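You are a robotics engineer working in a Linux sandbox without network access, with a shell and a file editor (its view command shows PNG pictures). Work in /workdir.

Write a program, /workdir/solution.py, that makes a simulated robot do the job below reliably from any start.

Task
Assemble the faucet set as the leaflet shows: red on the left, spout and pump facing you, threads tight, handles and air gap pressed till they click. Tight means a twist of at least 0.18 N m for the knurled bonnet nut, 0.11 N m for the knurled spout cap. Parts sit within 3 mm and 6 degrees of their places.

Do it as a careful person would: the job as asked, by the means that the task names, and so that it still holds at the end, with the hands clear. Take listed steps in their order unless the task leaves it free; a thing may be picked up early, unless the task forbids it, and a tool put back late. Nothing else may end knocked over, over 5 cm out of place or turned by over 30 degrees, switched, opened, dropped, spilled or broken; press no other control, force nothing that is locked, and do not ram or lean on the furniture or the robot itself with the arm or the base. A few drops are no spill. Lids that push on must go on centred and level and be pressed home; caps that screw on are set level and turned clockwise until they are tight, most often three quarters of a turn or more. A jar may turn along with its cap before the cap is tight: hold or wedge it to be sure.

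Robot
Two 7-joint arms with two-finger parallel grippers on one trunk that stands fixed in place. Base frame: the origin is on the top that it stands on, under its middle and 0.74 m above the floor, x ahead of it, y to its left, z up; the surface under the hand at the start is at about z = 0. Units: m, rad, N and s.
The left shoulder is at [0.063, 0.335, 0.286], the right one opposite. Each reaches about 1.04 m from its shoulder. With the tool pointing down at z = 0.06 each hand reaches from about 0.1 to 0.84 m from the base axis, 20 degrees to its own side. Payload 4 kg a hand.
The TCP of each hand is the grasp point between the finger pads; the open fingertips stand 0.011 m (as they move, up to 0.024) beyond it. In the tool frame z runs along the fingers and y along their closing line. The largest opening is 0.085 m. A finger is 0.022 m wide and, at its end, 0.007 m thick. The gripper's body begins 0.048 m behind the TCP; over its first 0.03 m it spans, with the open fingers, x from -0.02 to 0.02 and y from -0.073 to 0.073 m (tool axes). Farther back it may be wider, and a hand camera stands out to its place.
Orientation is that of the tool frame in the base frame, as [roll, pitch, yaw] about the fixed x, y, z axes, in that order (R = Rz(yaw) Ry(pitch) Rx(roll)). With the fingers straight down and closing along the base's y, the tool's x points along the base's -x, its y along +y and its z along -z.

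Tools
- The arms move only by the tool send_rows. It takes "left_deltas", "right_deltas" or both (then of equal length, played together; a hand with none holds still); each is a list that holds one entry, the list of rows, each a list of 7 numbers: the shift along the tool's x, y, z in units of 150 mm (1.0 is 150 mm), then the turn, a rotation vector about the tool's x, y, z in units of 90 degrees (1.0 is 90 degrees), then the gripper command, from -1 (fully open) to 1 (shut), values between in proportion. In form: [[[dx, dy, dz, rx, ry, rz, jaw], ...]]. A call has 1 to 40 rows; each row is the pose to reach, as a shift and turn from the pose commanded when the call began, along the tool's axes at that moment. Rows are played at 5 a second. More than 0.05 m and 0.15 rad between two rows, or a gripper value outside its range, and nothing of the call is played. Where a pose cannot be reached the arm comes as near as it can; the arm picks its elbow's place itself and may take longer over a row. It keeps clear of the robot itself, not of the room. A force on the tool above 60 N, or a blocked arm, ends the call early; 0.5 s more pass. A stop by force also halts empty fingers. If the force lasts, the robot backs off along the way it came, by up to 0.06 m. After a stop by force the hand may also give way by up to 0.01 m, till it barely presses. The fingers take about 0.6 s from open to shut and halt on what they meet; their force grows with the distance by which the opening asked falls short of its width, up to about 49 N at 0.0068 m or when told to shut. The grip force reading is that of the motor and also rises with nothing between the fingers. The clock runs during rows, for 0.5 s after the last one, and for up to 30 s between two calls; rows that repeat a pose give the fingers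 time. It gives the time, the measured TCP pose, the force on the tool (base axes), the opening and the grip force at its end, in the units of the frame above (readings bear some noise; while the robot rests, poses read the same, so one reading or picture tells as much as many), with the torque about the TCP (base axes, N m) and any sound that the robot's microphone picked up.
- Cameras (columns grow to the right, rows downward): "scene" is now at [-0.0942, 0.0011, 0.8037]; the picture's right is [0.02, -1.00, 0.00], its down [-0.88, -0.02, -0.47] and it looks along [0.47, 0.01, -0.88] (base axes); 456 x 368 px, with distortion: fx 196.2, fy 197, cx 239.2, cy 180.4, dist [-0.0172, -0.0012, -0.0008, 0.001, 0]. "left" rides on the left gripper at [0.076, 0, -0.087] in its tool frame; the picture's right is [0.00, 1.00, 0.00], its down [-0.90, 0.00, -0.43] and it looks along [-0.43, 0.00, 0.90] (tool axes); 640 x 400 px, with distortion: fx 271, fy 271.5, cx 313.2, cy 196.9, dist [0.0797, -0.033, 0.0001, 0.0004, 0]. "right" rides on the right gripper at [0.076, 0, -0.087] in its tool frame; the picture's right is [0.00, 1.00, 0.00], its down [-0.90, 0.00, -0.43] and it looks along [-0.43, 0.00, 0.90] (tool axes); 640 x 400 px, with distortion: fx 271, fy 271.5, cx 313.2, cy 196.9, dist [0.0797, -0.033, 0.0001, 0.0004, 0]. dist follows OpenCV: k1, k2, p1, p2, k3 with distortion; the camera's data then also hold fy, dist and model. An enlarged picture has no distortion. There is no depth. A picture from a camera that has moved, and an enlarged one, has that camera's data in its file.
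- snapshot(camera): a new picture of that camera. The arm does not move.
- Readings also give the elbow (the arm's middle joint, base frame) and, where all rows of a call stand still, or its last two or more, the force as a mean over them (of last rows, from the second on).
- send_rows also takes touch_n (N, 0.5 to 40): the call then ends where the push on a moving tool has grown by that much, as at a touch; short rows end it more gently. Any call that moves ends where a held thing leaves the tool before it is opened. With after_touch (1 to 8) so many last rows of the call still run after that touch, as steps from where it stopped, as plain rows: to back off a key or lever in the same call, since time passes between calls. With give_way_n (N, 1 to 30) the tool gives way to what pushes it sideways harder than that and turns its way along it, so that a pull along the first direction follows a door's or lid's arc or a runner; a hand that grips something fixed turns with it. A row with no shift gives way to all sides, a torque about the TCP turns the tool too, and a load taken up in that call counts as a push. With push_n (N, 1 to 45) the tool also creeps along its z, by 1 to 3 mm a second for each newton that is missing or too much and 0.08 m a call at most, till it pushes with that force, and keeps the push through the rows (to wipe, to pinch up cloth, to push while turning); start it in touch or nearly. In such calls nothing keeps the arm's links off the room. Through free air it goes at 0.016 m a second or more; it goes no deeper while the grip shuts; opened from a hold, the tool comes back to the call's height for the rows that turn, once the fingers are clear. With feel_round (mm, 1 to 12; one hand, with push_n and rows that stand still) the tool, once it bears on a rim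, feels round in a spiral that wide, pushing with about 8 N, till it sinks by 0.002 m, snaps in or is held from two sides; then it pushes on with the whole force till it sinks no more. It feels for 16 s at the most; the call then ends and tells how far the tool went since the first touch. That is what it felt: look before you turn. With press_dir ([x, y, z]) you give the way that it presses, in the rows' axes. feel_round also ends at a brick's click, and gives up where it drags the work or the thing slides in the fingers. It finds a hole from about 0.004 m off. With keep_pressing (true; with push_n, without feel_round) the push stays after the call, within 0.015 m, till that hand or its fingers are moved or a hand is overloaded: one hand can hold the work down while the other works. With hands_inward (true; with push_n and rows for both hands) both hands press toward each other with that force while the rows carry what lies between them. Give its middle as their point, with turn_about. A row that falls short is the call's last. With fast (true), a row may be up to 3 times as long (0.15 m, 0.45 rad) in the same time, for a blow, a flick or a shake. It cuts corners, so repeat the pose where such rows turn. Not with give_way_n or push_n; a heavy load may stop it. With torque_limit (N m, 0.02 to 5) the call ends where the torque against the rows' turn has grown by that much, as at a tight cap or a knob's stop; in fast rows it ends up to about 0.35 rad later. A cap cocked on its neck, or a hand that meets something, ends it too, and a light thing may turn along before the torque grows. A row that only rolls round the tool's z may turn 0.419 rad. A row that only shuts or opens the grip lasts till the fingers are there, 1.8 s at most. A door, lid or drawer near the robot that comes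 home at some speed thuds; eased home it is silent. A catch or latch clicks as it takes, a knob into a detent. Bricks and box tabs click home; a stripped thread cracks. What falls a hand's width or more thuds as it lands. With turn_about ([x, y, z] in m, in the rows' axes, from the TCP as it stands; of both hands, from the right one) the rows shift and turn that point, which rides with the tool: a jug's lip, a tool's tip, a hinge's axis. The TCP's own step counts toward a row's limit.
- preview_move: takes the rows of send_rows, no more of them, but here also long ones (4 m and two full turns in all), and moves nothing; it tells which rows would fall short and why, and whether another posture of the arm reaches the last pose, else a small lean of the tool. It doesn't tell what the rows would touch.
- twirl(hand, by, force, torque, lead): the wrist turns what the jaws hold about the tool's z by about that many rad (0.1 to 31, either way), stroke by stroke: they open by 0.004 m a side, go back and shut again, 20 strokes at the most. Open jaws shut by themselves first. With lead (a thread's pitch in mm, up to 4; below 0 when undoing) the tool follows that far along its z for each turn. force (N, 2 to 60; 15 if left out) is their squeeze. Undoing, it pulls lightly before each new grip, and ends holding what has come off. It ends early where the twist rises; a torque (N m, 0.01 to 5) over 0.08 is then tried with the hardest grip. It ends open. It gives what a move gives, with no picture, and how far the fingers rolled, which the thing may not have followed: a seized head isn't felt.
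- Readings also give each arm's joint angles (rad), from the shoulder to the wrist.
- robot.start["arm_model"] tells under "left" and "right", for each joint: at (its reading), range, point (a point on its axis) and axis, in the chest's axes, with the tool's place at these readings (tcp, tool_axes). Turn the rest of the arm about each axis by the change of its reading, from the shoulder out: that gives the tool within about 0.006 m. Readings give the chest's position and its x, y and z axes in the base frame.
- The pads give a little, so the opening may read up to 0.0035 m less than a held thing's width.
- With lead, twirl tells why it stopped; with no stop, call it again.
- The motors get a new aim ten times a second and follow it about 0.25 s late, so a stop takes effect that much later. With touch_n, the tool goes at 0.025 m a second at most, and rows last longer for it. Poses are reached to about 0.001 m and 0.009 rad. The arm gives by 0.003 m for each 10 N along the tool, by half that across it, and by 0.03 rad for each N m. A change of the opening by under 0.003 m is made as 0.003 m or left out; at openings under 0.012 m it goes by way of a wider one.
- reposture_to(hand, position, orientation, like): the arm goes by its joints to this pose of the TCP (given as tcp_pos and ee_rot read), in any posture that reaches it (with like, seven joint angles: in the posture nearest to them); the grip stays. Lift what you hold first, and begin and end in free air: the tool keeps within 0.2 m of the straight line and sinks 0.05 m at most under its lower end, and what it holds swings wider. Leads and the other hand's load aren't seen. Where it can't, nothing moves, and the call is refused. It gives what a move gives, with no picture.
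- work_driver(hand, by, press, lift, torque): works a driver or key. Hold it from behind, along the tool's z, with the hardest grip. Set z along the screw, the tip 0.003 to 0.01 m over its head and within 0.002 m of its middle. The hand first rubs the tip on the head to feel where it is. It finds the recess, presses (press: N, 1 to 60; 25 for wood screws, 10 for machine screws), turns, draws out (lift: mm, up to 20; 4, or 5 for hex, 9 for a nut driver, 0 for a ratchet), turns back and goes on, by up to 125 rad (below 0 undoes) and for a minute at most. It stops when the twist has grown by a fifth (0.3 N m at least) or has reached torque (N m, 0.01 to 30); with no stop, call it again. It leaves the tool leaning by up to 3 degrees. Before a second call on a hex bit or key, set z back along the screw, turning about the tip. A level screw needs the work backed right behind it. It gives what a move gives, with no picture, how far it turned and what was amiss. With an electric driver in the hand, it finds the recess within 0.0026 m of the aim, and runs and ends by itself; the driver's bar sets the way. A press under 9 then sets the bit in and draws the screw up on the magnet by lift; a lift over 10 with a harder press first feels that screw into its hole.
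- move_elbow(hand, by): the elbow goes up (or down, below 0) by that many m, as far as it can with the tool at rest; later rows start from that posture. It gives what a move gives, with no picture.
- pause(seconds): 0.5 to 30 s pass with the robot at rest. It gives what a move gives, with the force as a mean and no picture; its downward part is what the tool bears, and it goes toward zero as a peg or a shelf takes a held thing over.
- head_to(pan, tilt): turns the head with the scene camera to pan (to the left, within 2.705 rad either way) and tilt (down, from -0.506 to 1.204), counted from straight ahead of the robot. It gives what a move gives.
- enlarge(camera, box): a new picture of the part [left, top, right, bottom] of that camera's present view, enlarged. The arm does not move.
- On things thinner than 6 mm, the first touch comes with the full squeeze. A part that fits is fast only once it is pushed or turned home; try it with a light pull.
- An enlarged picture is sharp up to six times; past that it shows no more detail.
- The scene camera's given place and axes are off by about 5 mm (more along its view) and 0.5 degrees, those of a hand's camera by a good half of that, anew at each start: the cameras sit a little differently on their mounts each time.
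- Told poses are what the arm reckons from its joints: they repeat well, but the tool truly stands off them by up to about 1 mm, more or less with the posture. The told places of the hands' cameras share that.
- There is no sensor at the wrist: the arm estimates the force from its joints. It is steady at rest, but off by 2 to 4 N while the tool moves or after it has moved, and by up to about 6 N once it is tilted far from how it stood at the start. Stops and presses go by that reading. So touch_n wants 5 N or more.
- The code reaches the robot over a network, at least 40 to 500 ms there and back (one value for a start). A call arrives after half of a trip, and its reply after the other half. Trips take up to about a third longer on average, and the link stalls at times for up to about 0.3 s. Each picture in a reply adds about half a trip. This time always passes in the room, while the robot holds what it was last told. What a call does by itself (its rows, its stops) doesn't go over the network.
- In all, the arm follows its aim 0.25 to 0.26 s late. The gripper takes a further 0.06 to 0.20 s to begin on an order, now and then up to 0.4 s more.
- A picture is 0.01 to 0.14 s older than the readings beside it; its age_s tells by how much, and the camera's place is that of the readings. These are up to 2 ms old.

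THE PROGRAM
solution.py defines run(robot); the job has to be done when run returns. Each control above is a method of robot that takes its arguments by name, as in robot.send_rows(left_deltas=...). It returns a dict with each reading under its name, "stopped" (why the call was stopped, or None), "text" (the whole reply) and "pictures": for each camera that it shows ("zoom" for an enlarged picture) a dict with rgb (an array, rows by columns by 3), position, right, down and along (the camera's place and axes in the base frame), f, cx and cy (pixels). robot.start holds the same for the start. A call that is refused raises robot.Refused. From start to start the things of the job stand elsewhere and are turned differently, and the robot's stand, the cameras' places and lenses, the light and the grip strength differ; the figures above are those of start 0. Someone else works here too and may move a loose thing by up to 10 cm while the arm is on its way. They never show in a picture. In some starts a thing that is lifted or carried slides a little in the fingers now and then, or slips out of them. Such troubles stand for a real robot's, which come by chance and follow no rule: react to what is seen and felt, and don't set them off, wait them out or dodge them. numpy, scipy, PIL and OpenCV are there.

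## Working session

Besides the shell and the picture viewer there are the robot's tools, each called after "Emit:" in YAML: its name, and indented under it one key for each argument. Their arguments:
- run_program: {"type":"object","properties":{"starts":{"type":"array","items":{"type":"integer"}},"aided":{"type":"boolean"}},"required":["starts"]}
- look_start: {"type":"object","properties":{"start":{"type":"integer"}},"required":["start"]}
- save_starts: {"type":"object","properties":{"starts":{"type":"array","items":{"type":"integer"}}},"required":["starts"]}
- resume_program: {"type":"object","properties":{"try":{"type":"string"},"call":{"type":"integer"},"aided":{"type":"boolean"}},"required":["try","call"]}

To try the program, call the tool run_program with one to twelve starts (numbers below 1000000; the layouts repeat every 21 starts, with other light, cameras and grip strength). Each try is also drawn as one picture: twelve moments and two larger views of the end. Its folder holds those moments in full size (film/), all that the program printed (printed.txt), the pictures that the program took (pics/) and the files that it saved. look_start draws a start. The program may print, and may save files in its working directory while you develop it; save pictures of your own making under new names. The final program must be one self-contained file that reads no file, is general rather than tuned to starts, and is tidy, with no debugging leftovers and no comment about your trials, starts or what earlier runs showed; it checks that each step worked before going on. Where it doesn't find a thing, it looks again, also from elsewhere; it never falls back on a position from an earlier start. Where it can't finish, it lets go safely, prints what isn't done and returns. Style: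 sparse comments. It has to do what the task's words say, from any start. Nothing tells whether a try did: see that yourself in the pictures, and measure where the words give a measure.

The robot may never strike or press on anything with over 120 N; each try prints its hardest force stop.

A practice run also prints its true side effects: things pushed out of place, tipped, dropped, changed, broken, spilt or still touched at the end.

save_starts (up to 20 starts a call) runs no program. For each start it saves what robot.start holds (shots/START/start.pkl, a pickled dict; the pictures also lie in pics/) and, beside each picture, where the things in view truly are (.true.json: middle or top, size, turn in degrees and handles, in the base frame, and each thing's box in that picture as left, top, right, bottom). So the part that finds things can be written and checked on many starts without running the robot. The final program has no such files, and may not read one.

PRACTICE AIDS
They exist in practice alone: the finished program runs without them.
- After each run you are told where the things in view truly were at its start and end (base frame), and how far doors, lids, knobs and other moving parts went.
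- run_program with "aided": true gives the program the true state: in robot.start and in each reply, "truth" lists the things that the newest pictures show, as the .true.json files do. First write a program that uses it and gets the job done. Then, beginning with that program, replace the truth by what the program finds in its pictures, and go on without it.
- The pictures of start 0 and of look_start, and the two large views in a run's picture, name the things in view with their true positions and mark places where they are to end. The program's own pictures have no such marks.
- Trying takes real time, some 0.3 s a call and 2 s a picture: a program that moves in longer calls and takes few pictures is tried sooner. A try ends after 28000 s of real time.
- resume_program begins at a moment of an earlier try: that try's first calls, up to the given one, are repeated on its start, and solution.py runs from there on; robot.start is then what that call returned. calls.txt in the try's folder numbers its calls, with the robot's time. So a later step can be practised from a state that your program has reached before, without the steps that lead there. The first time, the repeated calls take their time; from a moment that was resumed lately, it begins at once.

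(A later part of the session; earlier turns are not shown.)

```bash
cd /workdir && cmp solution.py runs/060_start273/solution.py && echo "solution.py is the file that ran"; grep -H . runs/060_start*/printed.txt | cut -c1-140; grep -nE "^(import|from) " solution.py; grep -nE "open\(|pickle|imwrite|truth" solution.py; python3 - <<'EOF'
import cv2, numpy as np, glob
ims=[]
for d in sorted(glob.glob('runs/060_start*')):
    f=sorted(glob.glob(d+'/film/*'))
    scene=[x for x in f if 'left' not in x and 'right' not in x] or f
    im=cv2.imread(d+'/film.png')[400:600,996:1244]
    im=cv2.resize(im,(434,350),interpolation=cv2.INTER_CUBIC)
    cv2.putText(im,d[-3:],(4,18),0,.6,(0,255,255),2); ims.append(im)
cv2.imwrite('tmp/a.png',np.vstack([np.hstack(ims[i:i+4]) for i in range(0,12,4)]))
EOF
```

```text
solution.py is the file that ran
runs/060_start257/printed.txt:pump collar: it does not go on
runs/060_start263/printed.txt:cold bonnet nut: it slipped out of the fingers
runs/060_start267/printed.txt:hot cartridge: it slipped out of the fingers
runs/060_start271/printed.txt:cold bonnet nut: the fingers did not get it
runs/060_start271/printed.txt:soap pump: it slipped out of the fingers
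2:import contextlib
3:import dataclasses
4:import functools
5:import itertools
6:import re
8:import cv2
9:import numpy as np
10:from scipy import ndimage
11:from scipy.optimize import least_squares
12:from scipy.spatial import cKDTree
13:from scipy.spatial.transform import Rotation
```

View /workdir/tmp/a.png

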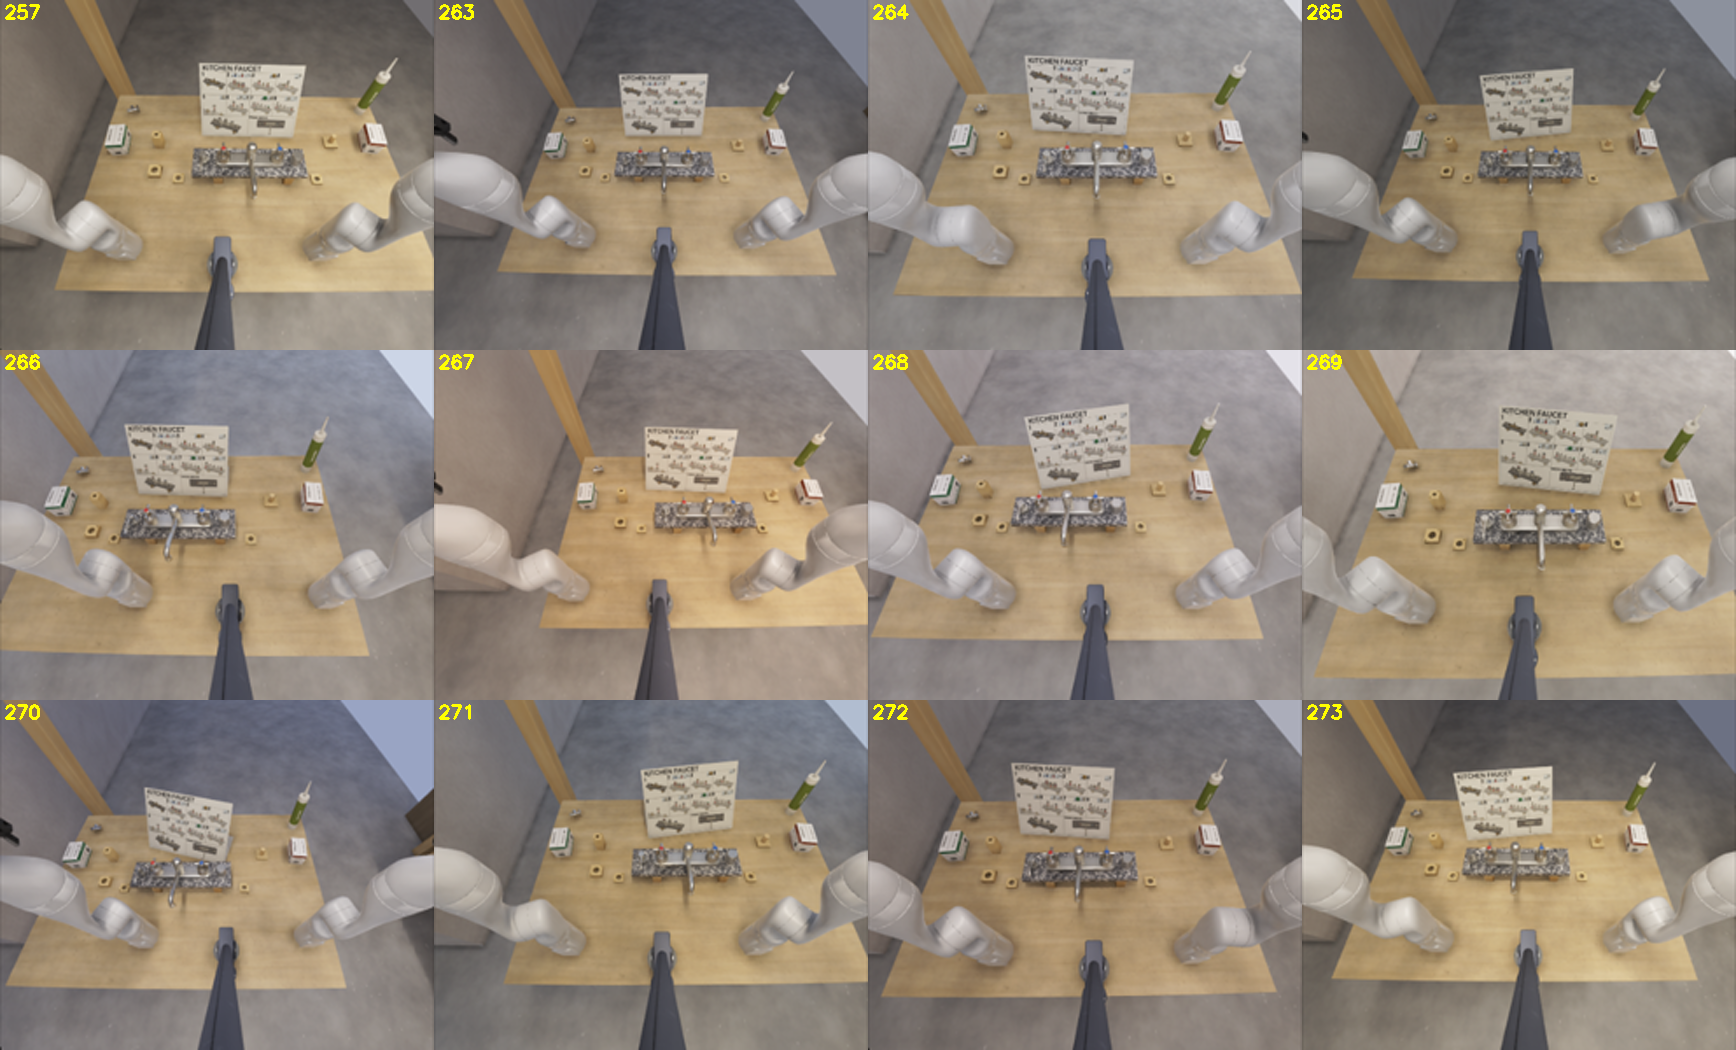

